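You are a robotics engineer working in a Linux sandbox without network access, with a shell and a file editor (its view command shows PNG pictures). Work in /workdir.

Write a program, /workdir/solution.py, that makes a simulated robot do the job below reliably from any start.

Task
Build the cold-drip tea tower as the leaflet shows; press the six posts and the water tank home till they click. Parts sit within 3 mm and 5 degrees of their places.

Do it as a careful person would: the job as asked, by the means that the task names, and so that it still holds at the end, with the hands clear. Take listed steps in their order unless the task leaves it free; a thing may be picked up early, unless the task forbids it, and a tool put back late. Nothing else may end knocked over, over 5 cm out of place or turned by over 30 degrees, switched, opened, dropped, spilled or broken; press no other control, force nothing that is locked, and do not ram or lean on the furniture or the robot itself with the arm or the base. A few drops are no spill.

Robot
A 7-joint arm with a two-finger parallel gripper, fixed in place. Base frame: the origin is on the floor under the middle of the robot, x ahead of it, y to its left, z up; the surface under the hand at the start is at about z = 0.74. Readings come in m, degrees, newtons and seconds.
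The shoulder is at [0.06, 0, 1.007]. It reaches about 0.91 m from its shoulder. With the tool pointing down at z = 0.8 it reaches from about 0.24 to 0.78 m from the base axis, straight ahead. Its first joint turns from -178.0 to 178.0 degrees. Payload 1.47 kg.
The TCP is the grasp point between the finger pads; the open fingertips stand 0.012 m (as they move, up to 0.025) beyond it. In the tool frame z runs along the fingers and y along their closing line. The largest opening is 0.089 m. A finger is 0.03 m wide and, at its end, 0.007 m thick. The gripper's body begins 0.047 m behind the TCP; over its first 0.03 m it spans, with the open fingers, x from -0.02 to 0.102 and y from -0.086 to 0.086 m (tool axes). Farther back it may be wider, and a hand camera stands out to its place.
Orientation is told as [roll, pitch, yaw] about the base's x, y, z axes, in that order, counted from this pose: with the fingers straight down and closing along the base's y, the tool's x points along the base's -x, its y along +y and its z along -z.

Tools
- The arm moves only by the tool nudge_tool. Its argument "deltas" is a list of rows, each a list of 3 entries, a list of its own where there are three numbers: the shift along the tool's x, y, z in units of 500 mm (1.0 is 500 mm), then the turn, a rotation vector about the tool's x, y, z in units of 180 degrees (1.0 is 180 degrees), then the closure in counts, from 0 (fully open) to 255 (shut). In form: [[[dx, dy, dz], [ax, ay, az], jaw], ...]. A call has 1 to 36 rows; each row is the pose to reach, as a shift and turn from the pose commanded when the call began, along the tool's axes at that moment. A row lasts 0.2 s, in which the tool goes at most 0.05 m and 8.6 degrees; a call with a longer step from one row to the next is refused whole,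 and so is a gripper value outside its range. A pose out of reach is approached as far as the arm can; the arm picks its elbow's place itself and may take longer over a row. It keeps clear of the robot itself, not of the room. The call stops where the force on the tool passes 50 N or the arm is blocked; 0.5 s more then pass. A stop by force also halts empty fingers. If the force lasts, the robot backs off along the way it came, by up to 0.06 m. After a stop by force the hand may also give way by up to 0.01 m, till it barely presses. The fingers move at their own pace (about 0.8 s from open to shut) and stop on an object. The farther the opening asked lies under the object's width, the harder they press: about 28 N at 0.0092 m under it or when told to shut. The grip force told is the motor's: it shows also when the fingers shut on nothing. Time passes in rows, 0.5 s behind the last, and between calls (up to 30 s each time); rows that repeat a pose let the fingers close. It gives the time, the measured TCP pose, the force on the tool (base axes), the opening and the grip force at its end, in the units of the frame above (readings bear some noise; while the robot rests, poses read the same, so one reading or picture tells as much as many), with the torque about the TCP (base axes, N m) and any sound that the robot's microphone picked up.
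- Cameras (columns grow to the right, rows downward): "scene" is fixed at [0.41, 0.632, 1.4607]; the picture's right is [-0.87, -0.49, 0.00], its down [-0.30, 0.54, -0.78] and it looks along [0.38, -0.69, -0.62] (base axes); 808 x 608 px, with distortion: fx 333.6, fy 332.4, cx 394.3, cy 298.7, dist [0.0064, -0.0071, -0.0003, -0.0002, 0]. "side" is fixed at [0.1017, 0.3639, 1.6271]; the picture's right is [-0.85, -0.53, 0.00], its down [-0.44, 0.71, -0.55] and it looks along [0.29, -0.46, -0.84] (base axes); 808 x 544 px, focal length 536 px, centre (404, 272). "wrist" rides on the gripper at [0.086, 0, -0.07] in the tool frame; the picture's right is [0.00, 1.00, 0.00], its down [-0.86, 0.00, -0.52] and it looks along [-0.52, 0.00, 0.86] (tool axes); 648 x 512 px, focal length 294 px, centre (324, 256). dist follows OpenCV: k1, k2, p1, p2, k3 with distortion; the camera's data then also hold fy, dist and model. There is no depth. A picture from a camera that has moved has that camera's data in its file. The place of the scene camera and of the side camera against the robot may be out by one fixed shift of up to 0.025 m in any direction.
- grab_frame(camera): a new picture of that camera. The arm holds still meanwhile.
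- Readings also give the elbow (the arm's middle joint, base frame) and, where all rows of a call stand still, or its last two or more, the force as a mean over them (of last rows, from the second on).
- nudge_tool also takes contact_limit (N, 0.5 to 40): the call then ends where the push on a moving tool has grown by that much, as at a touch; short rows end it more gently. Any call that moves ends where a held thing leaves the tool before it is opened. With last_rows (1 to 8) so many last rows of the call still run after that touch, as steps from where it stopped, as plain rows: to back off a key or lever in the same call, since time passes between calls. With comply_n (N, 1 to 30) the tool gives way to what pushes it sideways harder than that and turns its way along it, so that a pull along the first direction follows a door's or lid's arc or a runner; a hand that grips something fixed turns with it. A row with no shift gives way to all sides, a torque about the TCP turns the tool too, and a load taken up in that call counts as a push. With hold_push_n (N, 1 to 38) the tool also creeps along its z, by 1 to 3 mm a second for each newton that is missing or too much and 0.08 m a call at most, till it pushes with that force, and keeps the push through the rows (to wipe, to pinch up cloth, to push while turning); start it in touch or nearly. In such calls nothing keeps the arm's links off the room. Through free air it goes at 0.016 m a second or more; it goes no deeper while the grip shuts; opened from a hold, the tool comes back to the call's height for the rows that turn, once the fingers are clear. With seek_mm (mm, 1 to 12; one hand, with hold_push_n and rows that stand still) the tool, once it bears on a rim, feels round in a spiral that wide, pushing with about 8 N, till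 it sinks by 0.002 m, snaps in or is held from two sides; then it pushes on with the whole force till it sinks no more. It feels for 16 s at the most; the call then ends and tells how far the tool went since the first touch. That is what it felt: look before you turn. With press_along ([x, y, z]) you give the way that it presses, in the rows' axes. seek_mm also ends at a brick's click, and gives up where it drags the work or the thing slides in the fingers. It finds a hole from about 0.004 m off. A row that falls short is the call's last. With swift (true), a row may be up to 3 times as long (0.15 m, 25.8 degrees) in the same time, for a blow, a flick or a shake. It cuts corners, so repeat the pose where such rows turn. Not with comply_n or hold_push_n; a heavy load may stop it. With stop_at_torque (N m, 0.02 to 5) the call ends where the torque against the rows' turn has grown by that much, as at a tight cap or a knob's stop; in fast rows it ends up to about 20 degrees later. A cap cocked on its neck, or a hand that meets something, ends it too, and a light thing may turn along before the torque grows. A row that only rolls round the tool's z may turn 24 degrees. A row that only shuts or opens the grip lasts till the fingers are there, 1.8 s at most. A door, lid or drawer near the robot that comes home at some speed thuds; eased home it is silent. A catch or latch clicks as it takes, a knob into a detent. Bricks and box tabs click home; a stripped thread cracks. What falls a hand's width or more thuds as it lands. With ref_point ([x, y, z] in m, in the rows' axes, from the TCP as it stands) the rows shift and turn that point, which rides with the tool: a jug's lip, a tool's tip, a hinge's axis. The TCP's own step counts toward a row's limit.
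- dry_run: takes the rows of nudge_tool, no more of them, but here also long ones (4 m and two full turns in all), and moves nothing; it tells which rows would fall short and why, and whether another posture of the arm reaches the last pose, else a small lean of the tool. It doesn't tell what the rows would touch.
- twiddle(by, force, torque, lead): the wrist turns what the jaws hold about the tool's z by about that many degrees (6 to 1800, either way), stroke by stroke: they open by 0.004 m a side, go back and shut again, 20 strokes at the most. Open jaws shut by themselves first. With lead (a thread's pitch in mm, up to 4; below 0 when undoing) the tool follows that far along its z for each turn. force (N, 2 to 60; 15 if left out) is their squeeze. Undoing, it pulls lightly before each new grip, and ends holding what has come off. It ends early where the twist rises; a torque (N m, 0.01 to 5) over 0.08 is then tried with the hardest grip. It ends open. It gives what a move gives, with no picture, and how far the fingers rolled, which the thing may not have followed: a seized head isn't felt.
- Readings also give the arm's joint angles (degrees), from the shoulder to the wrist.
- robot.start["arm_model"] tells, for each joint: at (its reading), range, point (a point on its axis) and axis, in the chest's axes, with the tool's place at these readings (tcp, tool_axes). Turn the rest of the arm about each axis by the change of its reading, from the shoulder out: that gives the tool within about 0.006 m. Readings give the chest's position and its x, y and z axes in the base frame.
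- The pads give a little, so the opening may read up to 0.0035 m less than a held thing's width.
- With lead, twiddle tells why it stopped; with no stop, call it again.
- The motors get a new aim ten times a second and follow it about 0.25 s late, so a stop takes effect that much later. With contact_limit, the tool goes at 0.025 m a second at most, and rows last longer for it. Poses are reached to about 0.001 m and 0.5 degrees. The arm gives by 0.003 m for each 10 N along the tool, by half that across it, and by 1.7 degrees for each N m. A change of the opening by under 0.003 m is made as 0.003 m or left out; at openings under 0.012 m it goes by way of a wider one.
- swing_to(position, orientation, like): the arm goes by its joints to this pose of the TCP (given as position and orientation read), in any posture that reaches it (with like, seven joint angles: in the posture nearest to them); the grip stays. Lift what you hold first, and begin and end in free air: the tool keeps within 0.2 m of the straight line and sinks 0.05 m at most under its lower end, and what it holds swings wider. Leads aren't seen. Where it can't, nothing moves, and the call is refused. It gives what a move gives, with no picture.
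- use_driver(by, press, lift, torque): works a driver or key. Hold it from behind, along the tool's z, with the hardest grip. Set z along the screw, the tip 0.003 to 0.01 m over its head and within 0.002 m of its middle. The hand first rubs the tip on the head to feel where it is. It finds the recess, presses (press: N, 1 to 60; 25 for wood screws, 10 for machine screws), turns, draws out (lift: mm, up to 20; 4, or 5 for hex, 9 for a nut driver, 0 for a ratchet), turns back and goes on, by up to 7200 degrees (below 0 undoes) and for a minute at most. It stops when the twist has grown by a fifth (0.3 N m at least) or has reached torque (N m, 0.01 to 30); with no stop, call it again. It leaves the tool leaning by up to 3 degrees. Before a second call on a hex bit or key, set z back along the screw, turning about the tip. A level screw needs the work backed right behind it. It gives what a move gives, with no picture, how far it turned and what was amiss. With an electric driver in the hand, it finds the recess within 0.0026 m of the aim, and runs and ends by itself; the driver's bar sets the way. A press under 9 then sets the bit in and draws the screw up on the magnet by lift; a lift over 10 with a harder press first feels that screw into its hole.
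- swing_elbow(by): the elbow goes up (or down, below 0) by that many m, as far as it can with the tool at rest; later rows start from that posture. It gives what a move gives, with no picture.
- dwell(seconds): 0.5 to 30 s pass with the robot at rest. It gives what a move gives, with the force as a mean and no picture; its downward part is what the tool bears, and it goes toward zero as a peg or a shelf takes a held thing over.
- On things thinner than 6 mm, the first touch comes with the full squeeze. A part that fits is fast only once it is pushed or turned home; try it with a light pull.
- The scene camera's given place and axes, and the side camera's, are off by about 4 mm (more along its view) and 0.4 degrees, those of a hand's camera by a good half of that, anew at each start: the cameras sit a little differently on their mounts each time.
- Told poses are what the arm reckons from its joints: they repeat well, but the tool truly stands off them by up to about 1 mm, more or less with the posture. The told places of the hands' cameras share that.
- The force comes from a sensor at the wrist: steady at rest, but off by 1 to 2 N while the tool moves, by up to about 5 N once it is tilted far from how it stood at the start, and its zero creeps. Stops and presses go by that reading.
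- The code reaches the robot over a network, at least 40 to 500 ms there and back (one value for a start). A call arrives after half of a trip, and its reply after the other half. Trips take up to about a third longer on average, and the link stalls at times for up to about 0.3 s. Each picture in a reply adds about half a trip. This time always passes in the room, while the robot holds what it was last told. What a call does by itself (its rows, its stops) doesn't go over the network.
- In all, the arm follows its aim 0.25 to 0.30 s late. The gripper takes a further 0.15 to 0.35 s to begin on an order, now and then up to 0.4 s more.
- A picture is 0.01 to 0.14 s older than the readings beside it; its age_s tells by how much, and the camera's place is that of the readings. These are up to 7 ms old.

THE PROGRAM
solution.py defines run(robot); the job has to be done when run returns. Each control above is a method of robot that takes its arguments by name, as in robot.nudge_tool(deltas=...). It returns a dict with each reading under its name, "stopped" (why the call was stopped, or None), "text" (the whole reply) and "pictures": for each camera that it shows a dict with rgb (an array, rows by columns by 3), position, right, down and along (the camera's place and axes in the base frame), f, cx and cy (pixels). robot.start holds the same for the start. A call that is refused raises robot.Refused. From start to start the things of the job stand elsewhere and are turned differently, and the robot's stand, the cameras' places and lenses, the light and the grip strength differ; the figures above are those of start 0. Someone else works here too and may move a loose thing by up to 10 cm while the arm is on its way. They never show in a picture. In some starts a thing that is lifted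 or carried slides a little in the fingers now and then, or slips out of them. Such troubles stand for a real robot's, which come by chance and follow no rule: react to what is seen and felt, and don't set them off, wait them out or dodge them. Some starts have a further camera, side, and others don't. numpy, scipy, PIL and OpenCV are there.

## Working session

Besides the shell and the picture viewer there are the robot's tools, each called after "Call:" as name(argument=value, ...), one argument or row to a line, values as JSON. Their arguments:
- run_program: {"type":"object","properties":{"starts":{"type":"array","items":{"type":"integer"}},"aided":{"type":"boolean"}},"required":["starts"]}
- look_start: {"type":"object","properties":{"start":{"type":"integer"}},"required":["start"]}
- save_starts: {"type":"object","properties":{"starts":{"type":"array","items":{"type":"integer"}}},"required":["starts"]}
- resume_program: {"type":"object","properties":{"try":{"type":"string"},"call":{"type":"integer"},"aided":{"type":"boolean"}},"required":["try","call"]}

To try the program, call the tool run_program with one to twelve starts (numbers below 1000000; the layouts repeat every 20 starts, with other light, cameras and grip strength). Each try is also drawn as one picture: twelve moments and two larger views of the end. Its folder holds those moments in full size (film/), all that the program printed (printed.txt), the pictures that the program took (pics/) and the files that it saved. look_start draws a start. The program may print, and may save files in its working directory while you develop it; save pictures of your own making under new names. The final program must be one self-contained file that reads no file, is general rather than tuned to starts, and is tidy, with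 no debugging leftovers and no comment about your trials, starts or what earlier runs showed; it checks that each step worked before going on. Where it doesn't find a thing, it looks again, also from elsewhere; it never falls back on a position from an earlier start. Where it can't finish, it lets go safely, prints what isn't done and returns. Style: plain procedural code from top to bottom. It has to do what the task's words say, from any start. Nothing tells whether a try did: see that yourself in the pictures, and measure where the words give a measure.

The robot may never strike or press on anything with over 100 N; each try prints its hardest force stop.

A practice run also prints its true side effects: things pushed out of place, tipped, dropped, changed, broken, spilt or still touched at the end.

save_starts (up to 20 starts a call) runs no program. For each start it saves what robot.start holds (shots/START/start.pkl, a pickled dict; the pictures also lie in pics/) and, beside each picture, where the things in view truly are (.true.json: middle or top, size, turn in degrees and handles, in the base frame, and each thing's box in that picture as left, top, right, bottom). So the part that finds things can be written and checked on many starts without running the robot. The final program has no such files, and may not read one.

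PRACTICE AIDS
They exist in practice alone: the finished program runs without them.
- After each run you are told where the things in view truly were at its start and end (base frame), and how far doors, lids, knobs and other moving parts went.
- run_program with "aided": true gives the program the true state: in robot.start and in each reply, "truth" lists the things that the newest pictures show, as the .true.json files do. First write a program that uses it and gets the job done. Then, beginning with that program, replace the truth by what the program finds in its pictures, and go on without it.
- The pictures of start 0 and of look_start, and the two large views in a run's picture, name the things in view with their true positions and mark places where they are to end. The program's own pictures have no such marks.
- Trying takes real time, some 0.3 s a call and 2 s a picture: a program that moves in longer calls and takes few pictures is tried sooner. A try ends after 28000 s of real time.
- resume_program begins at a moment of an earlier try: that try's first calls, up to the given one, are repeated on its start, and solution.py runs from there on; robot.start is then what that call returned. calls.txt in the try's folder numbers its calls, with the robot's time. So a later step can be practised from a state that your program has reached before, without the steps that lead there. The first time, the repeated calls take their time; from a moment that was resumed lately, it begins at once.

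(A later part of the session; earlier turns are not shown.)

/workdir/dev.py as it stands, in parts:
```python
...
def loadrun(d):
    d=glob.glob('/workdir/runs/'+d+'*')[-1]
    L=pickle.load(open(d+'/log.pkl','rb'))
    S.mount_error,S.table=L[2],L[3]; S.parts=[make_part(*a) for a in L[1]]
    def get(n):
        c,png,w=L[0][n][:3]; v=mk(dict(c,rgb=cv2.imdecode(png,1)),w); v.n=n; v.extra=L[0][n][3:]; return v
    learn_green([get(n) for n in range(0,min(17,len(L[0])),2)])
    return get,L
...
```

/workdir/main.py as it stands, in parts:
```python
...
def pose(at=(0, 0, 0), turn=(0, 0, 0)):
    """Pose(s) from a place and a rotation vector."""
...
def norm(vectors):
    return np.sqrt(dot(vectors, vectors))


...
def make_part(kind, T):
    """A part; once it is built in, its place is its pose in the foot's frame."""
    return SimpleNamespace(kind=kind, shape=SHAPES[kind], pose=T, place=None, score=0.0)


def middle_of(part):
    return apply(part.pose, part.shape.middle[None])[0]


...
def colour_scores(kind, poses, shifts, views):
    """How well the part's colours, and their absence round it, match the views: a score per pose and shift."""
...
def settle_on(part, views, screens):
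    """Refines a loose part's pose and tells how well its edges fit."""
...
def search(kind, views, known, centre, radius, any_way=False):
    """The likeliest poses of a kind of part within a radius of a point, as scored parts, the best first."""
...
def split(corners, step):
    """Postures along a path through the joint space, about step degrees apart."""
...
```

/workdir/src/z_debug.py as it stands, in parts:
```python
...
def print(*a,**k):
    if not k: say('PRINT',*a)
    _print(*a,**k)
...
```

```bash
cd /workdir; cat src/i_plan.py src/j_work.py
```

```text
# ---------------------------------------------------------------- planning grasps

# Where the fingers can take a part, the best place first:
# its width there, the height, and how far the fingertips reach past that point.
GRIPS = {
    "carafe": [(53, 38, 10), (53, 36, 5)],
    "thick post": [(21, 90, 14), (21, 70, 5), (21, 35, 5)],
    "thin post": [(15, 78, 14), (15, 64, 4), (15, 30, 4)],
    "large shelf": [(28, 8, 5), (28, 13, 5), (28, 3, 5)],
    "small shelf": [(28, 8, 5), (28, 13, 5)],
    "amber glass": [(52, 57, 12), (52, 62, 6), (52, 35, 6)],
    "infuser": [(54, 42, 5), (54, 45, 3), (45, 15, 8)],
    "dish": [(54, 13, 4), (54, 16, 3), (54, 8.5, 4)],
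    "nozzle": [(30, 35, 9), (30, 38, 5), (30, 27, 5)],
    "tank": [(58, 47, 16), (58, 58, 10)],
    "lid": [(17.5, 22, 7), (17.5, 25, 4), (59, 9, 5)],
}
ARM_GRIPS = {"large shelf": 50, "small shelf": 44}  # how far out a shelf's arm is held
# How a part may be put aside, as a tilt and a turn about its axis. From a slant it tips over by itself,
# which serves to right a part that lies upside down.
LEANS = {kind: [(0, 0), (90, 0)] for kind in GRIPS}
LEANS.update({kind: [(0, 0), (-35, 0), (-55, 0), (-75, 0)] for kind in (*SHELVES, "dish", "lid")})
LEANS.update(nozzle=[(90, 70), (90, -70), (120, 180)], tank=[(90, 0)])
GAPS, GAP_COSTS = (22, 10, 5), (0, 1.5, 5)  # by how much the open hand is wider than the part
ALL_ROUND = spin(np.arange(0.0, 360, 15))
THREE_WAYS = spin(np.array([0.0, 120, 240]))


def grasps_of(kind):
    """Tool poses in a part's frame from which the hand can close on it, the part's widths there, and their costs."""
    turns = ALL_ROUND[::12] if kind in SHELVES else ALL_ROUND if kind == "nozzle" else ALL_ROUND[:1]
    choices = [(rank, side, width, pose((ARM_GRIPS.get(kind, 0), 0, height)) @ turn @ pitch(tilt) @ HAND_DOWN
                @ pose((side, 0, depth - fingertip(width))))
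               for rank, (width, height, depth) in enumerate(GRIPS[kind]) for side in ((0, -10, 10) if rank else (0,))
               for turn in turns for tilt in range(-165, 181, 15)]
    ranks, sides, widths, grasps = map(np.array, zip(*choices))
    slant = angle_between((grasps @ WRIST_CAMERA)[:, :3, 3], UP)  # seen end-on, a slide in the fingers hardly shows
    costs = ranks ** 2 + np.abs(sides) / 4 + (180 - tilt_of(grasps)) / 30 + np.maximum(0, 36 - slant) / 8
    for gap, back in ((2, 0), (GAPS[1], 10), (GAPS[1], 25)):
        balls = hand_balls(widths + gap)
        clearances = SHAPES[kind].distance(apply(grasps @ pose(-back * UP), balls[..., :3])) - balls[..., 3]
        costs += BLOCKED * (clearances.min(1) < 0)
    if kind == "nozzle":
        costs += np.abs(grasps[:, 0, 1])
    return grasps[costs < BLOCKED], widths[costs < BLOCKED], costs[costs < BLOCKED]


def same_poses(kind):
    """Turns that leave a part looking the same."""
    return THREE_WAYS if kind in SHELVES else ALL_ROUND[:1] if kind == "nozzle" else ALL_ROUND


def access(tools, widths, parts, lift):
    """For tool poses of any leading shape: the cost of closing or opening the hand there, coming in from behind
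    and lifting by so much; the posture; and the opening to come in with."""
    shape = tools.shape[:-2]
    tools, widths = tools.reshape(-1, 4, 4), np.broadcast_to(widths, shape).ravel()
    costs, postures, openings = np.full(len(tools), np.inf), np.zeros((len(tools), 7)), np.zeros(len(tools))
    usable = np.flatnonzero(tools[:, 2, 2] < 0.1)
    if len(usable):
        usable = usable[hand_cost(tools[usable], widths[usable], []) < BLOCKED]
    if len(usable):
        q, cost = solve(tools[usable])
        usable, q, cost = usable[cost < np.inf], q[cost < np.inf], cost[cost < np.inf]
    if len(usable):
        tools, widths = tools[usable], widths[usable]
        for away in (tools @ pose(-BACK * UP), pose(lift * UP) @ tools):
            other, reached = solve_from(away, q)
            cost += np.where(reached, np.abs(other - q).max(1) / 40 + strain(other) / 4, np.inf)
        ways = [extra + np.max([hand_cost(tools @ pose(-back * UP), widths + gap, parts) for back in (0, 20, BACK)], 0)
                for gap, extra in zip(GAPS, GAP_COSTS)]
        lifted = np.max([hand_cost(pose(height * UP) @ tools, widths, parts) for height in (0, lift / 2, lift)], 0)
        costs[usable] = cost + arm_cost(q, parts) + np.maximum(np.min(ways, 0), lifted)
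        postures[usable], openings[usable] = q, widths + np.take(GAPS, np.argmin(ways, 0))
    return costs.reshape(shape), postures.reshape(*shape, 7), openings.reshape(shape)


def goals_of(step):
    """The poses that a step's part may have in the tower."""
    return S.parts[0].pose @ step.place @ (THREE_WAYS if step.kind in KEYED else ALL_ROUND)


def resting_places(part):
    """For some clear patches of the bench: the poses in which a part may be put aside there, each with a like one."""
    spots = S.spots[::3, ::3]
    room = np.minimum(S.room[::3, ::3], distance_to(others_than(part), spots + 15 * UP, 150.0)) - part.shape.radius
    costs = np.abs(norm((spots - S.shoulder)[..., :2]) - 480) / 3 - np.minimum(room, 60) + norm(spots - middle_of(part)) / 20
    costs[room < 15] = np.inf
    turns = np.vstack([ALL_ROUND[::2] @ pitch(tilt) @ spin(turn) for tilt, turn in LEANS[part.kind]]) @ pose(-part.shape.middle)
    turns[:, 2, 3] -= apply(turns, part.shape.edges[:, 0])[..., 2].min(1)
    for _ in range(3):
        if costs.min() < np.inf:
            spot = spots.reshape(-1, 3)[costs.argmin()]
            costs[norm(spots - spot) < 100] = np.inf
            yield (pose(spot) @ turns)[:, None] @ same_poses(part.kind)[::12]


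def plan(part, step, parts, aside=False):
    """The best way to take a part, past the given ones: straight to its place, or else aside for a new grasp."""
    grasps, widths, grasp_costs = grasps_of(part.kind)
    starts = part.pose @ same_poses(part.kind)
    taking, postures, openings = access(starts[:, None] @ grasps, widths, parts, 40)
    first = taking.min(0) + grasp_costs / 3 + S.failures * S.chance.random(len(grasps))
    last = access(goals_of(step)[:, None] @ grasps, widths, parts, step.depth + 30)[0].min(0) + grasp_costs
    options = [(BLOCKED * aside + first + last, None)]
    if options[0][0].min() > first.min() + 12 and first.min() < BLOCKED:
        useful = np.minimum(first, last) < BLOCKED
        for rests in resting_places(part):
            resting = np.full((len(rests), len(grasps)), np.inf)
            resting[:, useful] = access(rests[:, :, None] @ grasps[useful], widths[useful], parts, 40)[0].min(1)
            tilts = np.round(tilt_of(rests[:, :1]))
            afterwards = np.where(tilts % 90, 12 + last.min(), (resting + last).min(1, keepdims=True))
            totals = 6 + first + resting + afterwards + tilts / 45
            best = totals.min(1).argmin()
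            options.append((totals[best], rests[best]))
    totals, rest = min(options, key=lambda option: option[0].min())
    grasp = totals.argmin()
    start = taking[:, grasp].argmin()
    return SimpleNamespace(cost=totals[grasp], start=starts[start], grasp=grasps[grasp], width=widths[grasp], rest=rest,
                           posture=postures[start, grasp], opening=openings[start, grasp])


# ---------------------------------------------------------------- building

def make_step(kind, place, depth, base, span, clicks=False):
    return SimpleNamespace(kind=kind, place=place, depth=depth, base=base, span=span, clicks=clicks)


# The leaflet's steps: the part, its place in the foot's frame, how deep it goes in, what takes it,
# the opening with which the fingertips can press on its top, and whether it clicks.
STEPS = [
    make_step("carafe", pose(15 * UP), 7, "foot", 33),
    *(make_step("thick post", turn @ pose((68, 0, 11.8)), 10.2, "foot", 0, True) for turn in THREE_WAYS),
    make_step("large shelf", pose(120.6 * UP), 13.2, "thick post", 38),
    make_step("amber glass", pose(113.4 * UP), 22.2, "large shelf", 42),
    make_step("infuser", pose(148 * UP), 35.4, "amber glass", 44),
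    make_step("dish", pose(187.7 * UP), 7.3, "infuser", 45),
    *(make_step("thin post", turn @ pose((46, 0, 125)), 10.6, "large shelf", 0, True) for turn in THREE_WAYS),
    make_step("small shelf", pose(217.8 * UP), 13.2, "thin post", 24),
    make_step("nozzle", pose(211.6 * UP) @ spin(60), 21.2, "small shelf", 17),
    make_step("tank", pose(241.4 * UP), 12.2, "nozzle", 48, True),
    make_step("lid", pose(304.3 * UP), 7.1, "tank", 0),
]


def near_posture(tool, q):
    return solve_from(tool[None], q)[0][0]


def take(part, way, views):
    """Grips a part as planned, if it is still where the views showed it, and lifts it."""
    others, part.pose = others_than(part), way.start
    set_jaw(way.opening)
    travel(near_posture(part.pose @ way.grasp @ pose(-BACK * UP), way.posture))
    view, frame = snap(), pose(middle_of(part))
    usual = refine([part], views, frame, np.full(6, 0.01), (1,), others)
    if refine([part], [view], frame, (0.7, 0.7, 0.2, 0.01, 0.01, 0.01), (3, 2, 1.4, 1), others) < 0.55 * usual:
        raise Trouble(f"the {part.kind} is no longer where it was")
    target = part.pose @ way.grasp
    if not approach(target, -target[:3, 2], (20, 6, 0)):
        settle(target)
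    short = (inv(S.tool) @ target)[2, 3]
    if short > 3.5:
        rims = [(x, side * (S.opening / 2 + 8), fingertip(S.opening)) for x in range(-15, 16, 3) for side in (1, -1)]
        S.bumps.append(cKDTree(apply(S.tool, np.array(rims))))
        let_go(way.opening)
        raise Trouble(f"the hand met something on its way to the {part.kind}")
    set_jaw(way.width - 14)
    if not way.width - 5 < S.opening < way.width + 2.5:
        let_go(way.opening)
        raise Trouble(f"the fingers did not close on the {part.kind}")
    S.held, S.width, S.grip, S.origin = part, way.width, pose(short * UP) @ inv(way.grasp), part.pose
    move(pose(15 * UP) @ S.tool, step=4)
    move(pose(25 * UP) @ S.tool, step=10)


def bring(goals, depth):
    """Brings the held part above the handiest of the goals; gives that goal, the opening to let go with, and a view."""
    others = others_than(S.held)
    for _ in range(3):
        tools, grip = goals @ inv(S.grip), S.grip
        costs, postures, openings = access(tools, S.width, others, depth + 30)
        costs += 5 * sight_cost(pose((depth + 5) * UP) @ tools, goals[0, :3, 3] + (depth + 1) * UP, others)
        best = (costs + np.abs(postures - S.q).max(1) / 200).argmin()
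        if costs[best] > BLOCKED:
            raise Trouble(f"the hand cannot put the {S.held.kind} down there")
        travel(near_posture(pose((depth + 30) * UP) @ tools[best], postures[best]))
        view = snap()
        check_grip(view)
        change = inv(grip) @ S.grip
        if norm(change[:3, 3]) < 10 and norm(turn_of(change)) < 6:
            break
    return goals[best], openings[best], view


def set_down(target, depth):
    """Lowers the hand till the held part bears, feeling for the hole if that is too soon; tells whether it went in."""
    approach(target, UP, (depth + 1, depth - 2, depth / 2 - 1, -2, -7), 5)
    if S.tool[2, 3] - target[2, 3] > 3.5:
        push(10, seek_mm=6)
    return S.tool[2, 3] - target[2, 3] < max(4.5, 0.45 * depth)


def put_aside(goals):
    """Sets the held part down on the bench, or back into the rack."""
    goal, opening, _ = bring(goals, 15)
    approach(goal @ inv(S.grip), UP, (22,), 4)
    settle(pose(20 * UP) @ goal @ inv(S.grip))
    if "post" in S.held.kind and tilt_of(goal) < 10:
        set_down(goal @ inv(S.grip), 14)
    else:
        approach(goal @ inv(S.grip), UP, (8, 2, -4, -10), 4)
    let_go(opening)


def lower_into(step, place):
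    """Lines the held part up with its place and lowers it; tells whether it has entered."""
    def target():
        return S.parts[0].pose @ place @ inv(S.grip)

    for _ in range(3):
        approach(target(), UP, (step.depth + 7,))
        settle(pose((step.depth + 6) * UP) @ target())
        view = snap()
        check_grip(view)
        if not check_tower(view, step, S.held):
            break
        settle(pose((step.depth + 5) * UP) @ target())
        if set_down(target(), step.depth):
            return True
        move(pose(10 * UP) @ S.tool, step=4)
    move(pose(30 * UP) @ S.tool, step=8)
    return False


def press(force):
    """Presses straight down, up to a force or till there is a click, and eases off again."""
    for share in (0.65, 1):
        if not S.clicked:
            push(share * force)
    push(2)


def press_top(part, step):
    """Presses a part home with the fingertips; tells whether they found it."""
    top = part.pose[:3, 3] + (part.shape.edges[:, 0, 2].max() + fingertip(step.span)) * UP
    tools = pose(top) @ (ALL_ROUND[:, None] @ pitch(np.array([0.0, 10]))).reshape(-1, 4, 4) @ HAND_DOWN
    costs, postures, _ = access(tools, step.span, others_than(part), 15)
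    best = (costs + (180 - tilt_of(tools)) / 3).argmin()
    if costs[best] > BLOCKED:
        raise Trouble(f"the fingertips cannot get at the {part.kind}")
    set_jaw(step.span)
    travel(near_posture(pose(25 * UP) @ tools[best], postures[best]))
    settle(pose(20 * UP) @ tools[best])
    touched = approach(tools[best], UP, (6, -8), 4)
    if touched:
        press(36 if step.clicks else 10)
    move(pose(20 * UP) @ S.tool, step=8)
    return touched


def check_seat(part, step, goal, views):
    """Fits a part that has been let go of at its goal; tells whether it is lined up with it, and whether it is down."""
    raised_by = [pose(height * UP) for height in np.arange(0, step.depth + 2, 3)]
    cocked = [pose(4 * UP + tilt / 3 * way, tilt * np.cross(way, UP))
              for way in heading(np.arange(0.0, 360, 45)) for tilt in (8, 18)]
    fits = []
    for start in raised_by + cocked:
        part.pose, tilted = goal @ start, tilt_of(start) > 1
        play = np.append(np.multiply((0.5, 0.5, 1.5, 0.5, 0.5), 1 + 4 * tilted), 2 if part.kind in KEYED else 0.01)
        fit = refine([part], views, part.pose, play, screens=tower())
        fits.append((fit - 0.05 * bool(fits) - 0.05 * tilted, part.pose))
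    fit, part.pose = max(fits, key=lambda fit: fit[0])
    off = inv(goal) @ part.pose
    lined_up = fit > (0.35 if part.kind in CLEAR else 0.42) and norm(off[:2, 3]) < 2.5 and norm(turn_of(off)) < 4
    return lined_up, lined_up and -5 < off[2, 3] < 2


def finish(part, step, views):
    """Checks a part that has been let go of at its place, and presses it home if need be; tells whether it is home."""
    goals = goals_of(step)
    place = inv(S.parts[0].pose) @ goals[norm(turn_of(inv(goals) @ part.pose)).argmin()]
    pressed = False
    for look in range(3):
        if look or not views:
            views = look_at(middle_of(part), tower())
        for view in views:
            check_tower(view, step, part)
        lined_up, down = check_seat(part, step, S.parts[0].pose @ place, views)
        if not S.clicked and lined_up and not pressed and (step.clicks or look and not down):
            pressed = press_top(part, step)
        if S.clicked or down and (pressed or not step.clicks):
            part.place, part.pose = place, S.parts[0].pose @ place
            return True
        if look and not lined_up:
            break
    return False


def build_in(step):
    """Puts the held part into the tower, presses it home if need be, and checks it."""
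    part = S.held
    for _ in range(3):
        goal, opening, view = bring(goals_of(step), step.depth)
        place = inv(S.parts[0].pose) @ goal
        if check_tower(view, step, part) and lower_into(step, place):
            break
        find_tower()
    else:
        raise Trouble(f"the {part.kind} does not go in")
    if step.clicks:
        press(30)
    let_go(opening)
    if not finish(part, step, [snap()]):
        raise Trouble(f"the {part.kind} does not sit in its place")


def part_for(step):
    """The part to go on with: first one that got lost or lies on the foot, last one that lies askew.
    Where none turns up, it may have fallen into its place."""
    loose = [part for part in others_than(*tower()) if part.kind == step.kind]
    if not loose:
        if S.failures < 2:
            raise Trouble(f"the {step.kind} is not to be found")
        loose = [make_part(step.kind, goals_of(step)[0])]
        S.parts += loose
    return min(loose, key=lambda part: (is_good(part), not over_foot(middle_of(part)), tilt_of(part.pose) > 10))


def locate(part):
    """Finds how a loose part lies now, and gives close views of it; forgets it if they do not show it."""
    for _ in range(2):
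        views = inspect(part)
        if is_good(part):
            return views
    S.parts = others_than(part)
    raise Trouble(f"the {part.kind} is not in sight")


def in_the_way(part, step):
    """The loose part that lies on this one or leaves the hand no room, if any."""
    loose = others_than(part, *tower())
    for other in loose:
        if distance_to([other], surface_of(part) + np.array([6, 12, 20])[:, None, None] * UP).min() < -1:
            return other
    points = np.vstack([surface_of(part), surface_of(S.parts[0])])
    near = [other for other in loose if distance_to([other], points, 50.0).min() < 40]
    if near and plan(part, step, others_than(part)).cost > BLOCKED:
        return next((other for other in near if plan(part, step, others_than(part, other)).cost < BLOCKED), None)
    return None


def work_on(step):
    """Takes a step's part to its place, or makes the move that is needed first; tells whether the step is done."""
    part = part_for(step)
    off = (part.pose - goals_of(step)[0])[:3, 3]
    if norm(off[:2]) < 15 and off[2] > -15 and finish(part, step, []):
        return True
    if not is_good(part):
        locate(part)
        return False
    obstacle = in_the_way(part, step)
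    if obstacle:
        part, step = obstacle, next(later for later in STEPS if later.kind == obstacle.kind)
    views = locate(part)
    way = plan(part, step, others_than(part), aside=bool(obstacle))
    if way.cost > BLOCKED:
        raise Trouble(f"there is no way to take the {part.kind}")
    take(part, way, views)
    if way.rest is not None:
        put_aside(way.rest)
        return False
    build_in(step)
    return True


def free_hand():
    """What the hand holds goes back to where it was taken from, or else onto a clear patch of the bench."""
    if S.held:
        patches = [rests.reshape(-1, 4, 4) for rests in resting_places(S.held)]
        for goals in (S.origin @ same_poses(S.held.kind), *patches):
            try:
                if S.held:
                    put_aside(goals)
            except (Trouble, S.robot.Refused) as trouble:
                print(f"Setting down did not work: {trouble}.")
    if S.held:
        with suppress(Trouble):
            approach(S.tool, -UP, np.linspace(0, surface_of(S.held)[:, 2].min() - S.table + 10, 8)[1:], 4)
            let_go(S.width + 10)


def do_step(step):
    """Works on a step till it is done; where it keeps going wrong, the whole bench is looked over anew."""
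    S.clicked, S.failures, S.bumps = False, 0, []
    for _ in range(20):
        try:
            if S.in_doubt:
                take_stock()
            if work_on(step):
                return
        except (Trouble, S.robot.Refused) as trouble:
            print(f"Trying again: {trouble}.")
            S.failures += 1
            free_hand()
            S.in_doubt = S.failures % 3 == 0 or len(S.parts) <= len(STEPS)
            if S.failures == 8:
                break
    raise Trouble(f"the {step.kind} could not be put in")


def run(robot):
    S.robot, S.held, S.parts, S.clutter, S.clicked = robot, None, [], None, False
    S.in_doubt, S.chance = True, np.random.default_rng(0)
    S.mount_error, S.table = np.eye(4), 740.0
    learn_arm(robot.start)
    note(robot.start)
    done = 0
    try:
        for step in STEPS:
            do_step(step)
            done += 1
        move(pose(40 * UP) @ S.tool)
        print("The tower is built.")
    except (Trouble, robot.Refused) as trouble:
        print(f"Stopping: {trouble}. Not built in: {', '.join(step.kind for step in STEPS[done:])}.")
```

```bash
cd /workdir; cat src/z_debug.py; cat build.sh; cat dev.py; cat u14.py; cat a.py; ls; ls runs
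```

```text
import pickle, time, sys, traceback, os
LOG=[]; OUT=None; T0=time.time()
np.set_printoptions(precision=1,suppress=True,linewidth=200)
def say(*a): print('%4.0f'%(time.time()-T0),*a,file=OUT,flush=True)
def state(): return [(p.kind,p.pose,p.place) for p in S.parts]
def dump(): pickle.dump((LOG,[(p.kind,p.pose) for p in S.parts],S.mount_error,S.table),open('log.pkl','wb'))
CALLS=[0]; TRUTH={}
class Spy:
    def __init__(s,r): s.r=r; s.Refused=r.Refused; s.start=r.start
    def __getattr__(s,n):
        def f(**k):
            try: r=getattr(s.r,n)(**k)
            except s.Refused as e: say('   REFUSED',n,str(e)[:150],S.q.round(),np.round(k.get('like',0)),np.round(k.get('position',0),2)*1000); raise
            CALLS[0]+=1; S.last=r if 'force' in r else S.last
            if r.get('stopped') or r.get('heard'): say('   #%d'%CALLS[0],n,'stop:',str(r.get('stopped'))[:110],'| heard',r.get('heard'),'F',r.get('force'),'w',r.get('opening'),'at',np.round(r.get('position'),3)*1000,np.round(r.get('joint angles')) if 'asked' not in str(r.get('stopped')) else '')
            return r
        return f
def snap():
    note(S.robot.dwell(seconds=0.5)); r=S.robot.grab_frame(camera="wrist"); c=r["pictures"]["wrist"]
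    v=make_view(c,S.opening); v.n=len(LOG)
    LOG.append(({k:x for k,x in c.items() if k!='rgb'},cv2.imencode('.png',c['rgb'])[1],S.opening,state(),(S.held.kind,S.grip) if S.held else None,r.get('truth')))
    tr=r.get('truth') or []
    if isinstance(tr,dict): tr=tr.get('things',[])
    TRUTH['now']=tr
    for t in tr:
        if 'post' in t['name'] or 'centre' not in t: continue
        c=1000*np.array(t['centre']); o=TRUTH.get(t['name'])
        if o is not None and norm(o-c)>6 and c[2]<800 and not (S.held and S.held.kind==NAMES.get(t['name'])): say('   TRUTH moved',t['name'],o,c)
        TRUTH[t['name']]=c
    return v
NAMES={'tower foot':'foot','small carafe':'carafe','large oak shelf':'large shelf','amber brewing glass':'amber glass','steel infuser':'infuser','drip dish':'dish','small oak shelf':'small shelf','drip nozzle':'nozzle','tank lid':'lid','thick post':'thick post','thin post':'thin post','water tank':'tank'}
def err(p):
    ts=[t for t in TRUTH.get('now',[]) if NAMES.get(t['name'])==p.kind]
    if not ts: return ''
    e=p.shape.edges[:,0]; c=apply(p.pose,((e.min(0)+e.max(0))/2)[None])[0]
    t=min(ts,key=lambda t:norm(1000*np.array(t['centre'])-c))
    return 'ERR %s tilt %.0f/%s'%(c-1000*np.array(t['centre']),tilt_of(p.pose),t.get('tilt'))
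def wrap(name,after,before=lambda *a,**k:None):
    f=globals()[name]
    def g(*a,**k):
        b=before(*a,**k); r=f(*a,**k); after(b,r,*a,**k); return r
    globals()[name]=g
FITS=[]
wrap('refine',lambda b,r,*a,**k:FITS.append(r))
def six(T): return np.r_[T[:3,3],turn_of(T)]
wrap('inspect',lambda b,r,p,*a:say('inspect %s %.2f->%.2f moved %.1f tilt %.0f'%(p.kind,b[0],p.score,norm(b[1]-middle_of(p)),tilt_of(p.pose)),middle_of(p).round(),[x.n for x in r],err(p)),lambda p,*a:(p.score,middle_of(p)))
wrap('plan',lambda b,r,p,*a,**k:say('plan %s cost %.1f tilt %.0f open %.0f'%(p.kind,r.cost,180-tilt_of(r.grasp),r.opening),r.posture.round(),'' if r.rest is None else ('REST',r.rest[0][:3,3],tilt_of(r.rest[0]))))
wrap('take',lambda b,r,p,w,v:say(' took: v%d fit %.2f/%.2f shift'%(len(LOG)-1,FITS[-1],FITS[-2]),S.origin[:3,3]-w.start[:3,3],'w %.1f'%S.opening))
wrap('check_grip',lambda b,r,v:say(' grip v%d fits'%v.n,np.array(FITS[b[1]:b[1]+5])*10,'change',(S.grip[:3,3]-b[0][:3,3]),turn_of(S.grip@inv(b[0])),err(S.held)),lambda v:(S.grip,len(FITS)))
wrap('check_tower',lambda b,r,v,*a:say(' tower v%d'%v.n,r,'fits %.2f %.2f'%(FITS[-2],FITS[-1]),'change',S.parts[0].pose[:2,3]-b[:2,3],'%.2f'%turn_of(S.parts[0].pose@inv(b))[2],err(S.parts[0])),lambda *a:S.parts[0].pose)
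wrap('approach',lambda b,r,T,way,st,*a:say('  approach',np.array(st),r,'off',S.tool[:3,3]-T[:3,3],'%.1f'%norm(turn_of(inv(T)@S.tool)),'F',S.last['force']))
wrap('push',lambda b,r,f,**k:say('  push',f,k,'moved',S.tool[:3,3]-b,'F',S.last['force'],[l for l in S.last['text'].split('\n') if 'mm' in l or 'felt' in l or 'sank' in l] if k else ''),lambda *a,**k:S.tool[:3,3])
wrap('check_seat',lambda b,r,p,st,g,v:say(' seat',bool(r[0]),bool(r[1]),'fits %.2f %.2f'%(FITS[b],max(FITS[b+1:])),six(inv(g)@p.pose),err(p)),lambda *a:len(FITS))
wrap('carry_to',lambda b,r,q:np.abs(S.q-q).max()>5 and say('  carried, off',(S.q-q).round()))
wrap('swing',lambda b,r,q,*a:S.held and say('  swung',b.round(),q.round()),lambda *a:S.q)
wrap('press_top',lambda *a:say(' pressed top'))
wrap('find_tower',lambda b,r:say(' find_tower',six(inv(b)@S.parts[0].pose)),lambda:S.parts[0].pose)
wrap('take_stock',lambda b,r:(say('stock table %.1f'%S.table,six(S.mount_error),' '.join('%s %.2f'%(p.kind[:5],p.score) for p in S.parts)),dump()))
wrap('give_up_grip',lambda *a:0,lambda:say('SLIP',S.held.kind,'at',middle_of(S.held),'low %.0f'%(surface_of(S.held)[:,2].min()-S.table),'from',S.origin[:3,3],'foot',S.parts[0].pose[:2,3]))
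def keep(step):
    say('== %s (call %d)'%(step.kind,CALLS[0]))
    pickle.dump(dict(parts=state(),mount_error=S.mount_error,table=S.table,green=S.green,clutter=np.float16(S.clutter),spots=S.spots,room=S.room,jaw=S.jaw),open('state%d.pkl'%CALLS[0],'wb'))
wrap('work_on',lambda *a:dump(),keep)
_run=run
_print=print
def print(*a,**k):
    if not k: say('PRINT',*a)
    _print(*a,**k)
def run(robot):
    global OUT,take_stock,STEPS
    OUT=open('log.txt','w'); S.last=robot.start
    if robot.start['clock']>1:
        d=pickle.load(open(open('/workdir/resume.txt').read().strip(),'rb')); stock=take_stock
        def take_stock():
            global take_stock
            take_stock=stock
            for k,T,pl in d.pop('parts'): S.parts.append(make_part(k,T)); S.parts[-1].place=pl; S.parts[-1].score=.5
            S.__dict__.update(d); S.clutter=np.float32(S.clutter); S.in_doubt=False
        STEPS=STEPS[sum(p[2] is not None for p in d['parts'])-1:]
    try: _run(Spy(robot))
    except Exception: say(traceback.format_exc()); raise
    finally: dump()
    _print('real time %.0f'%(time.time()-T0))
cd /workdir; cat src/[a-w]_*.py $1 > solution.py; python -m pyflakes solution.py 2>/dev/null; python -c "exec(open('solution.py').read())"
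import glob,pickle,time,json,os,sys
_src=''.join(open(f).read() for f in sorted(glob.glob('/workdir/src/[a-w]_*.py')))
exec(compile(_src,'/workdir/main.py','exec')); open('/workdir/main.py','w').write(_src)
S.mount_error=np.eye(4); S.table=740.; S.held=None; S.clutter=None; S.parts=[]; S.bumps=[]; S.failures=0
learn_arm(pickle.load(open('/workdir/shots/0/start.pkl','rb')))
def mk(c,w=89.):
    v=make_view(c,w); v.rgb=c['rgb']; return v
def crop(v,parts,centre=None,half=60,size=320,screens=(),mask=False):
    centre=middle_of(parts[0]) if centre is None else centre
    uv,d=project(v,centre); k=size/2/(half*v.focal/d)
    M=np.array([[k,0,size/2-uv[0]*k],[0,k,size/2-uv[1]*k]])
    im=v.rgb[...,::-1].copy()
    if mask: im[...,2]=np.where(v.open==0,np.minimum(255,im[...,2]+60.),im[...,2])
    im=cv2.warpAffine(im,M,(size,size),flags=cv2.INTER_CUBIC)
    if parts:
      e=visible_edges(v,parts,list(screens))
      if len(e):
        o,w,_=match_edges(v,e,.7)
        for p,ww in zip(project(v,e[:,0])[0]@M[:,:2].T+M[:,2],w): cv2.circle(im,(int(p[0]*16),int(p[1]*16)),14,(0,255,0) if ww>.4 else (255,0,255),-1,cv2.LINE_AA,4)
    return im
def full(v,parts,screens=(),mask=True,k=1.):
    im=v.rgb[...,::-1].copy()
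    if mask: im[...,2]=np.where(v.open==0,np.minimum(255,im[...,2]+60.),im[...,2])
    im=cv2.resize(im,None,fx=k,fy=k,interpolation=cv2.INTER_CUBIC)
    if parts:
      e=visible_edges(v,parts,list(screens))
      if len(e):
        o,w,_=match_edges(v,e,.7)
        for p,ww in zip((project(v,e[:,0])[0]+.5)*k-.5,w): cv2.circle(im,(int(p[0]*16),int(p[1]*16)),10,(0,255,0) if ww>.4 else (255,0,255),-1,cv2.LINE_AA,4)
    return im
def sheet(ims,cols,name='v/m.png'):
    ims=list(ims)
    while len(ims)%cols: ims.append(0*ims[0])
    cv2.imwrite('/workdir/'+name,np.vstack([np.hstack(ims[i:i+cols]) for i in range(0,len(ims),cols)]))
def label(im,t): cv2.putText(im,t,(3,14),0,.45,(0,255,255),1); return im
np.set_printoptions(precision=2,suppress=True,linewidth=170)
NAMES={'tower foot':'foot','small carafe':'carafe','large oak shelf':'large shelf','amber brewing glass':'amber glass','steel infuser':'infuser','drip dish':'dish','small oak shelf':'small shelf','drip nozzle':'nozzle','tank lid':'lid','thick post':'thick post','thin post':'thin post','water tank':'tank'}
def load(n):
    d=glob.glob(f'/workdir/runs/0[01][09]_start{n}/data.pkl')[0]
    out,truth=pickle.load(open(d,'rb')); vs=[]
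    for tag,c,T,w in out:
        v=mk(c,w); v.tag=tag; vs.append(v)
    return vs,truth
def loadrun(d):
    d=glob.glob('/workdir/runs/'+d+'*')[-1]
    L=pickle.load(open(d+'/log.pkl','rb'))
    S.mount_error,S.table=L[2],L[3]; S.parts=[make_part(*a) for a in L[1]]
    def get(n):
        c,png,w=L[0][n][:3]; v=mk(dict(c,rgb=cv2.imdecode(png,1)),w); v.n=n; v.extra=L[0][n][3:]; return v
    learn_green([get(n) for n in range(0,min(17,len(L[0])),2)])
    return get,L
def handview(h):
    S.mount_error,S.table=h['mount'],h['table']
    v=mk(dict(h['c'],rgb=cv2.imdecode(h['png'],1)),h['w']); v.n=h['n']
    p=make_part(h['kind'],v.tool@h['grip'])
    S.parts=[]
    for k,T,pl in h['st']:
        if k==h['kind'] and pl is None and norm(T[:3,3]-p.pose[:3,3])<60: continue
        S.parts.append(make_part(k,T)); S.parts[-1].place=pl
    S.parts.append(p); S.held,S.grip,S.width=p,h['grip'],GRIPS[p.kind][0][0]
    return v,p
from dev import *
GT=pickle.load(open('gt.pkl','rb')); ims=[]
for n in (30,33,34,35,37):
    vs,_=load(n); vs=[v for v in vs if v.tag!='foot']; S.mount_error=GT[n][1]; learn_green(vs)
    known=[make_part(*a) for a in GT[n][0] if a[0]!='amber glass']
    f=search('amber glass',vs,known,S.shoulder,REACH); a=f[0]; b=next(p for p in f if not overlaps(p,[a]))
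    for p in (a,b):
        bv=best_views(vs,middle_of(p),40,6); ims.append(label(crop(bv[0],[p],half=70,size=300),'%.2f e%.2f c%.2f'%(p.score,settle_on(p,bv,known),colour_scores(p.kind,p.pose[None],np.zeros((1,3)),bv)[0,0])))
sheet(ims,4)
from dev import *
GT=pickle.load(open('gt.pkl','rb'))
if len(sys.argv)==1:
  for k in SHAPES: print(k,len(attitudes(k,False)),len(attitudes(k,True)),np.unique(tilt_of(attitudes(k,False)).round()),end='; ')
ORDER=SEARCH_ORDER
for n in map(int,sys.argv[1:]):
    vs,_=load(n); vs=[v for v in vs if v.tag!='foot']; gt=[make_part(*a) for a in GT[n][0]]; S.mount_error=GT[n][1]; learn_green(vs)
    known=[]; t=time.time(); s=''
    for k in ORDER:
        f=search(k,vs,known,S.shoulder,REACH); need=1; s+=' |'+k[:4]
        def desc(p):
            d=[(norm(middle_of(p)-middle_of(g)),g) for g in gt]; d,g=min(d,key=lambda x:x[0])
            a=angle_between(p.pose[:3,2],g.pose[:3,2])
            return ' %.2f%s'%(p.score,('' if d<4 and a<6 else '(%.0f,%.0f)'%(d,a)) if g.kind==k and d<40 else '['+g.kind[:5]+']' if d<40 else '-')
        for p in f:
            if not overlaps(p,known):
                if need: known.append(p); s+=desc(p); need-=1
                else: s+=' >'+desc(p); break
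        s+=' MISS'*need
    print(n,'%.0fs'%(time.time()-t),s,flush=True)
    pickle.dump([(p.kind,p.pose) for p in known],open(f'found{n}.pkl','wb'))
a.py
a2.py
a3.py
a4.py
a5.py
a6.py
base.py
build.sh
cal4.pkl
cg0.pkl
cg1.pkl
col.pkl
crops.py
dev.py
drops.txt
exp_assemble0.py
found20.pkl
found21.pkl
found22.pkl
found23.pkl
found24.pkl
found25.pkl
found26.pkl
found27.pkl
found28.pkl
found29.pkl
found30.pkl
found31.pkl
found32.pkl
found33.pkl
found34.pkl
found35.pkl
found36.pkl
found37.pkl
found38.pkl
found39.pkl
g.py
geo.py
gt.pkl
hand.pkl
hand.py
hand2.pkl
m1.py
m2.py
m3.py
main.py
meas.py
mont.py
o1.txt
o2.txt
p4.pkl
pics
resume.txt
runs
seat.pkl
shots
show.py
solution.py
src
src_v18
src_v19
start0
t1.py
t2.py
t3.py
t4.py
t5.py
t6.py
t7.py
t8.py
tab.py
u1.py
u10.py
u11.py
u12.py
u13.py
u14.py
u2.py
u3.py
u4.py
u5.py
u6.py
u7.py
u8.py
u9.py
v
002_start1
003_start0
004_start0
005_start0
006_start0
007_start0
008_start0
009_start20
009_start21
009_start22
009_start23
009_start24
009_start25
009_start26
009_start27
009_start28
009_start29
010_start30
010_start31
010_start32
010_start33
010_start34
010_start35
010_start36
010_start37
010_start38
010_start39
011_start46
011_start50
012_start58
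013_start40
013_start41
013_start42
013_start43
013_start44
013_start45
013_start47
013_start48
013_start49
013_start66
014_start49
015_start63
015_start65
015_start70
015_start72
015_start74
015_start77
016_start60
016_start61
017_start77
018_start80
018_start82
018_start90
018_start91
018_start93
018_start95
019_start84
019_start86
019_start96
019_start99
```

```bash
cd /workdir; export OMP_NUM_THREADS=1 OPENBLAS_NUM_THREADS=1; grep -h "inspect amber" runs/01[5-9]*/log.txt | head -50; grep -n "blocked" runs/01[3-9]*/log.txt | cut -c1-260
```

```text
 393 inspect amber glass 0.55->0.45 moved 9.9 tilt 104 [ 428. -647.  774.] [39, 40] ERR [-272.1 -254.8    0.7] tilt 104/0
 406 inspect amber glass 0.50->0.54 moved 0.9 tilt 0 [ 695. -393.  780.] [41, 42] ERR [ 0.1 -1.1  0. ] tilt 0/0
 769 inspect amber glass 0.54->0.57 moved 0.4 tilt 0 [ 696. -393.  780.] [75, 76] ERR [ 0.5 -1.2 -0. ] tilt 0/0
 312 inspect amber glass 0.54->0.49 moved 0.8 tilt 83 [ 675. -125.  767.] [31, 32] ERR [-0.4  1.4 -0.9] tilt 83/85
 704 inspect amber glass 0.49->0.47 moved 0.8 tilt 84 [ 675. -125.  767.] [65, 66] ERR [-0.9  1.  -0.4] tilt 84/85
1103 inspect amber glass 0.57->0.53 moved 1.2 tilt 89 [745. 344. 765.] [120, 121] ERR [ 0.6 -1.3 -0.2] tilt 89/90
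1177 inspect amber glass 0.53->0.50 moved 2.1 tilt 90 [453. 274. 764.] [124, 125] ERR [ 0.7 -1.8 -1.7] tilt 90/90
1249 inspect amber glass 0.50->0.55 moved 1.7 tilt 90 [455. 274. 765.] [128, 129] ERR [ 1.6 -1.3 -0.8] tilt 90/90
1309 inspect amber glass 0.55->0.53 moved 2.7 tilt 89 [455. 271. 765.] [132, 133] ERR [ 1.2 -1.  -0.9] tilt 89/90
1534 inspect amber glass 0.53->0.51 moved 0.5 tilt 92 [456. 271. 765.] [166, 167] ERR [ 0.7 -1.5 -1. ] tilt 92/90
1547 inspect amber glass 0.51->0.52 moved 0.5 tilt 89 [456. 271. 764.] [168, 169] ERR [ 0.6 -1.5 -1.7] tilt 89/90
1624 inspect amber glass 0.52->0.53 moved 3.0 tilt 90 [457. 274. 765.] [172, 173] ERR [ 1.5 -1.  -1.1] tilt 90/90
1705 inspect amber glass 0.53->0.55 moved 0.8 tilt 90 [458. 274. 765.] [176, 177] ERR [ 0.9 -1.1 -1.2] tilt 90/90
1933 inspect amber glass 0.54->0.56 moved 1.1 tilt 91 [458. 272. 765.] [208, 209] ERR [ 1.  -1.2 -1.2] tilt 91/90
1943 inspect amber glass 0.56->0.53 moved 0.3 tilt 91 [458. 272. 765.] [210, 211] ERR [ 1.1 -1.  -1.1] tilt 91/90
2016 inspect amber glass 0.53->0.54 moved 0.5 tilt 90 [459. 272. 765.] [214, 215] ERR [ 0.6 -1.2 -1. ] tilt 90/90
2085 inspect amber glass 0.54->0.52 moved 13.5 tilt 90 [459. 285. 765.] [218, 219] ERR [ 1.1 -0.5 -1.1] tilt 90/90
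2333 inspect amber glass 0.54->0.51 moved 1.6 tilt 89 [460. 283. 764.] [252, 253] ERR [ 0. -1. -2.] tilt 89/90
 906 inspect amber glass 0.64->0.63 moved 0.5 tilt 0 [ 713. -529.  779.] [105, 106] ERR [-0.4  1.  -0.8] tilt 0/0
 901 inspect amber glass 0.57->0.66 moved 0.4 tilt 0 [650. 107. 780.] [118, 119] ERR [-0.3  0.6 -0.2] tilt 0/0
 293 inspect amber glass 0.51->0.59 moved 0.3 tilt 0 [612. 546. 780.] [27, 28] ERR [-0.   0.9 -0.3] tilt 0/0
 688 inspect amber glass 0.59->0.52 moved 0.1 tilt 0 [612. 546. 780.] [61, 62] ERR [-0.1  0.8 -0.4] tilt 0/0
 320 inspect amber glass 0.54->0.59 moved 1.1 tilt 0 [ 600. -298.  779.] [37, 38] ERR [ 0.8 -0.1 -0.8] tilt 0/0
 699 inspect amber glass 0.54->0.59 moved 0.9 tilt 0 [ 600. -298.  779.] [88, 89] ERR [ 0.9 -0.4 -0.8] tilt 0/0
 950 inspect amber glass 0.53->0.59 moved 0.7 tilt 0 [ 600. -298.  780.] [128, 129] ERR [ 0.9 -0.1 -0.5] tilt 0/0
1246 inspect amber glass 0.53->0.59 moved 0.9 tilt 0 [ 600. -298.  780.] [173, 174] ERR [ 1.  -0.3 -0.6] tilt 0/0
1486 inspect amber glass 0.59->0.60 moved 0.4 tilt 0 [ 600. -298.  780.] [202, 203] ERR [ 0.7 -0.2 -0.6] tilt 0/0
 307 inspect amber glass 0.55->0.62 moved 0.7 tilt 0 [ 740. -332.  780.] [31, 32] ERR [ 0.8 -0.2 -0.2] tilt 0/0
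 678 inspect amber glass 0.62->0.62 moved 0.2 tilt 0 [ 740. -332.  780.] [65, 66] ERR [ 0.8 -0.3 -0.1] tilt 0/0
 348 inspect amber glass 0.52->0.47 moved 1.6 tilt 89 [745. 345. 765.] [37, 38] ERR [ 0.7 -0.3  0.3] tilt 89/90
 735 inspect amber glass 0.47->0.45 moved 0.2 tilt 89 [745. 345. 765.] [71, 72] ERR [ 0.5 -0.3  0.3] tilt 89/90
 793 inspect amber glass 0.45->0.50 moved 4.5 tilt 89 [648. 103. 765.] [75, 76] ERR [ 0.2 -1.  -1.4] tilt 89/90
 728 inspect amber glass 0.56->0.61 moved 0.8 tilt 0 [297.  -3. 780.] [71, 72] ERR [0.5 0.6 0. ] tilt 0/0
 307 inspect amber glass 0.50->0.49 moved 1.1 tilt 0 [742. 332. 780.] [35, 36] ERR [-1.  -0.3 -0.5] tilt 0/0
 676 inspect amber glass 0.49->0.52 moved 0.4 tilt 0 [742. 331. 780.] [72, 73] ERR [-1.  -0.8 -0.5] tilt 0/0
1006 inspect amber glass 0.58->0.63 moved 0.7 tilt 0 [601.  86. 780.] [111, 112] ERR [-0.1  0.9 -0.5] tilt 0/0
 849 inspect amber glass 0.64->0.64 moved 1.0 tilt 0 [697. 271. 780.] [83, 84] ERR [-1.2  1.2 -0.3] tilt 0/0
 882 inspect amber glass 0.64->0.48 moved 152.5 tilt 180 [641. 411. 766.] [86, 87] ERR [-3.3  6.5 -4. ] tilt 180/180
 911 inspect amber glass 0.48->0.45 moved 5.8 tilt 180 [642. 405. 769.] [89, 90] ERR [-1.7  1.3 -1.1] tilt 180/180
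 976 inspect amber glass 0.45->0.62 moved 1.9 tilt 89 [260. 535. 765.] [93, 94] ERR [-1.1  0.3 -0.7] tilt 89/90
 266 inspect amber glass 0.56->0.68 moved 0.7 tilt 0 [423. 219. 779.] [29, 30] ERR [-0.4 -0.1 -1.3] tilt 0/0
1377 inspect amber glass 0.56->0.61 moved 0.6 tilt 0 [423. 219. 779.] [177, 178] ERR [-0.4  0.1 -0.9] tilt 0/0
2159 inspect amber glass 0.56->0.61 moved 0.5 tilt 0 [422. 219. 779.] [294, 295] ERR [-0.6 -0.3 -0.8] tilt 0/0
2437 inspect amber glass 0.56->0.61 moved 0.6 tilt 0 [422. 219. 779.] [336, 337] ERR [-0.7  0.1 -1.2] tilt 0/0
 290 inspect amber glass 0.55->0.64 moved 0.4 tilt 0 [ 449. -447.  781.] [35, 36] ERR [-0.8 -0.9  0.5] tilt 0/0
 703 inspect amber glass 0.56->0.61 moved 0.4 tilt 0 [ 449. -447.  781.] [97, 98] ERR [-0.9 -0.6  0.6] tilt 0/0
1069 inspect amber glass 0.56->0.63 moved 0.3 tilt 0 [ 449. -447.  781.] [153, 154] ERR [-0.8 -1.1  1. ] tilt 0/0
1927 inspect amber glass 0.55->0.60 moved 0.3 tilt 0 [ 449. -447.  781.] [282, 283] ERR [-0.9 -0.7  0.6] tilt 0/0
2220 inspect amber glass 0.55->0.63 moved 0.5 tilt 0 [ 449. -447.  781.] [324, 325] ERR [-0.8 -0.7  0.5] tilt 0/0
2476 inspect amber glass 0.56->0.64 moved 0.3 tilt 0 [ 449. -447.  781.] [361, 362] ERR [-1.  -0.8  0.5] tilt 0/0
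runs/019_start84/log.txt:408:2247    #1620 swing_to stop: the arm was blocked; the commanded pose is now the measured one | heard None F [-1.6, -1.4, -0.5] w 0.0148
runs/019_start84/log.txt:430:2596    #1906 swing_to stop: the arm was blocked; the commanded pose is now the measured one | heard None F [-1.9, -1.5, 0.0] w 0.014
```

```bash
cd /workdir; export OMP_NUM_THREADS=1 OPENBLAS_NUM_THREADS=1; cat > u15.py <<'E'
from dev import *
import re
res={}
for run in sorted(glob.glob('runs/01[5-8]*/log.txt')):
    name=run.split('/')[1]
    try: get,L=loadrun(name)
    except Exception as e: print(name,e); continue
    for line in open(run):
        m=re.search(r'inspect ([a-z ]+) ([\d.-]+)->([\d.-]+).*\[\s*([-\d. ]+)\] \[([\d, ]+)\]',line)
        if not m: continue
        kind=m[1]; mid=np.array(m[4].split(),float); ns=[int(x) for x in m[5].split(',')]
        if ns[-1]+1>=len(L[0]): continue
        st=L[0][ns[-1]+1][3]; ps=[make_part(k,T) for k,T,_ in st]
        c=[p for p in ps if p.kind==kind and norm(middle_of(p)-mid)<3]
        if not c: continue
        p=c[0]; vs=[get(n) for n in ns]; oth=[o for o in ps if o is not p]
        e=settle_on(p,vs,oth); col=colour_scores(kind,p.pose[None],np.zeros((1,3)),vs)[0,0]
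        res.setdefault(kind,[]).append((e,col,float(m[3])))
for k,v in res.items():
    v=np.array(v); print(k,len(v),'edges',np.percentile(v[:,0],[0,10,50,100]),'col',np.percentile(v[:,1],[0,10,50,100]),'score',np.percentile(v[:,2],[0,10,50,100]),'ratio max %.2f'%(v[:,1]/v[:,0]).max())
E
time python u15.py
```

```text
thick post 100 edges [0.5  0.64 0.71 0.82] col [0.22 0.34 0.41 0.68] score [0.37 0.49 0.55 0.68] ratio max 1.13
thin post 95 edges [0.64 0.68 0.73 0.8 ] col [0.35 0.4  0.46 0.75] score [0.51 0.53 0.58 0.7 ] ratio max 1.18
tank 37 edges [0.38 0.39 0.42 0.58] col [0.4  0.42 0.57 0.68] score [0.4  0.42 0.5  0.63] ratio max 1.69
amber glass 34 edges [0.38 0.4  0.48 0.72] col [0.38 0.51 0.62 0.71] score [0.45 0.49 0.54 0.66] ratio max 1.75
carafe 26 edges [0.39 0.42 0.5  0.59] col [0.19 0.33 0.42 0.54] score [0.31 0.35 0.46 0.53] ratio max 1.05
large shelf 14 edges [0.77 0.78 0.84 0.91] col [0.53 0.54 0.56 0.6 ] score [0.64 0.64 0.69 0.72] ratio max 0.74
infuser 11 edges [0.62 0.63 0.69 0.74] col [0.51 0.55 0.62 0.72] score [0.56 0.62 0.63 0.7 ] ratio max 1.05
dish 15 edges [0.42 0.63 0.75 0.81] col [0.72 0.78 0.85 0.88] score [0.53 0.65 0.76 0.81] ratio max 1.72
small shelf 16 edges [0.55 0.59 0.8  0.89] col [0.43 0.44 0.6  0.64] score [0.49 0.51 0.69 0.74] ratio max 0.81
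nozzle 19 edges [0.34 0.51 0.65 0.81] col [0.37 0.68 0.72 0.81] score [0.39 0.61 0.69 0.78] ratio max 1.49
lid 11 edges [0.63 0.69 0.75 0.78] col [0.67 0.69 0.72 0.74] score [0.68 0.7  0.74 0.77] ratio max 1.17
real	1m0.545s
user	0m59.922s
sys	0m0.564s
```

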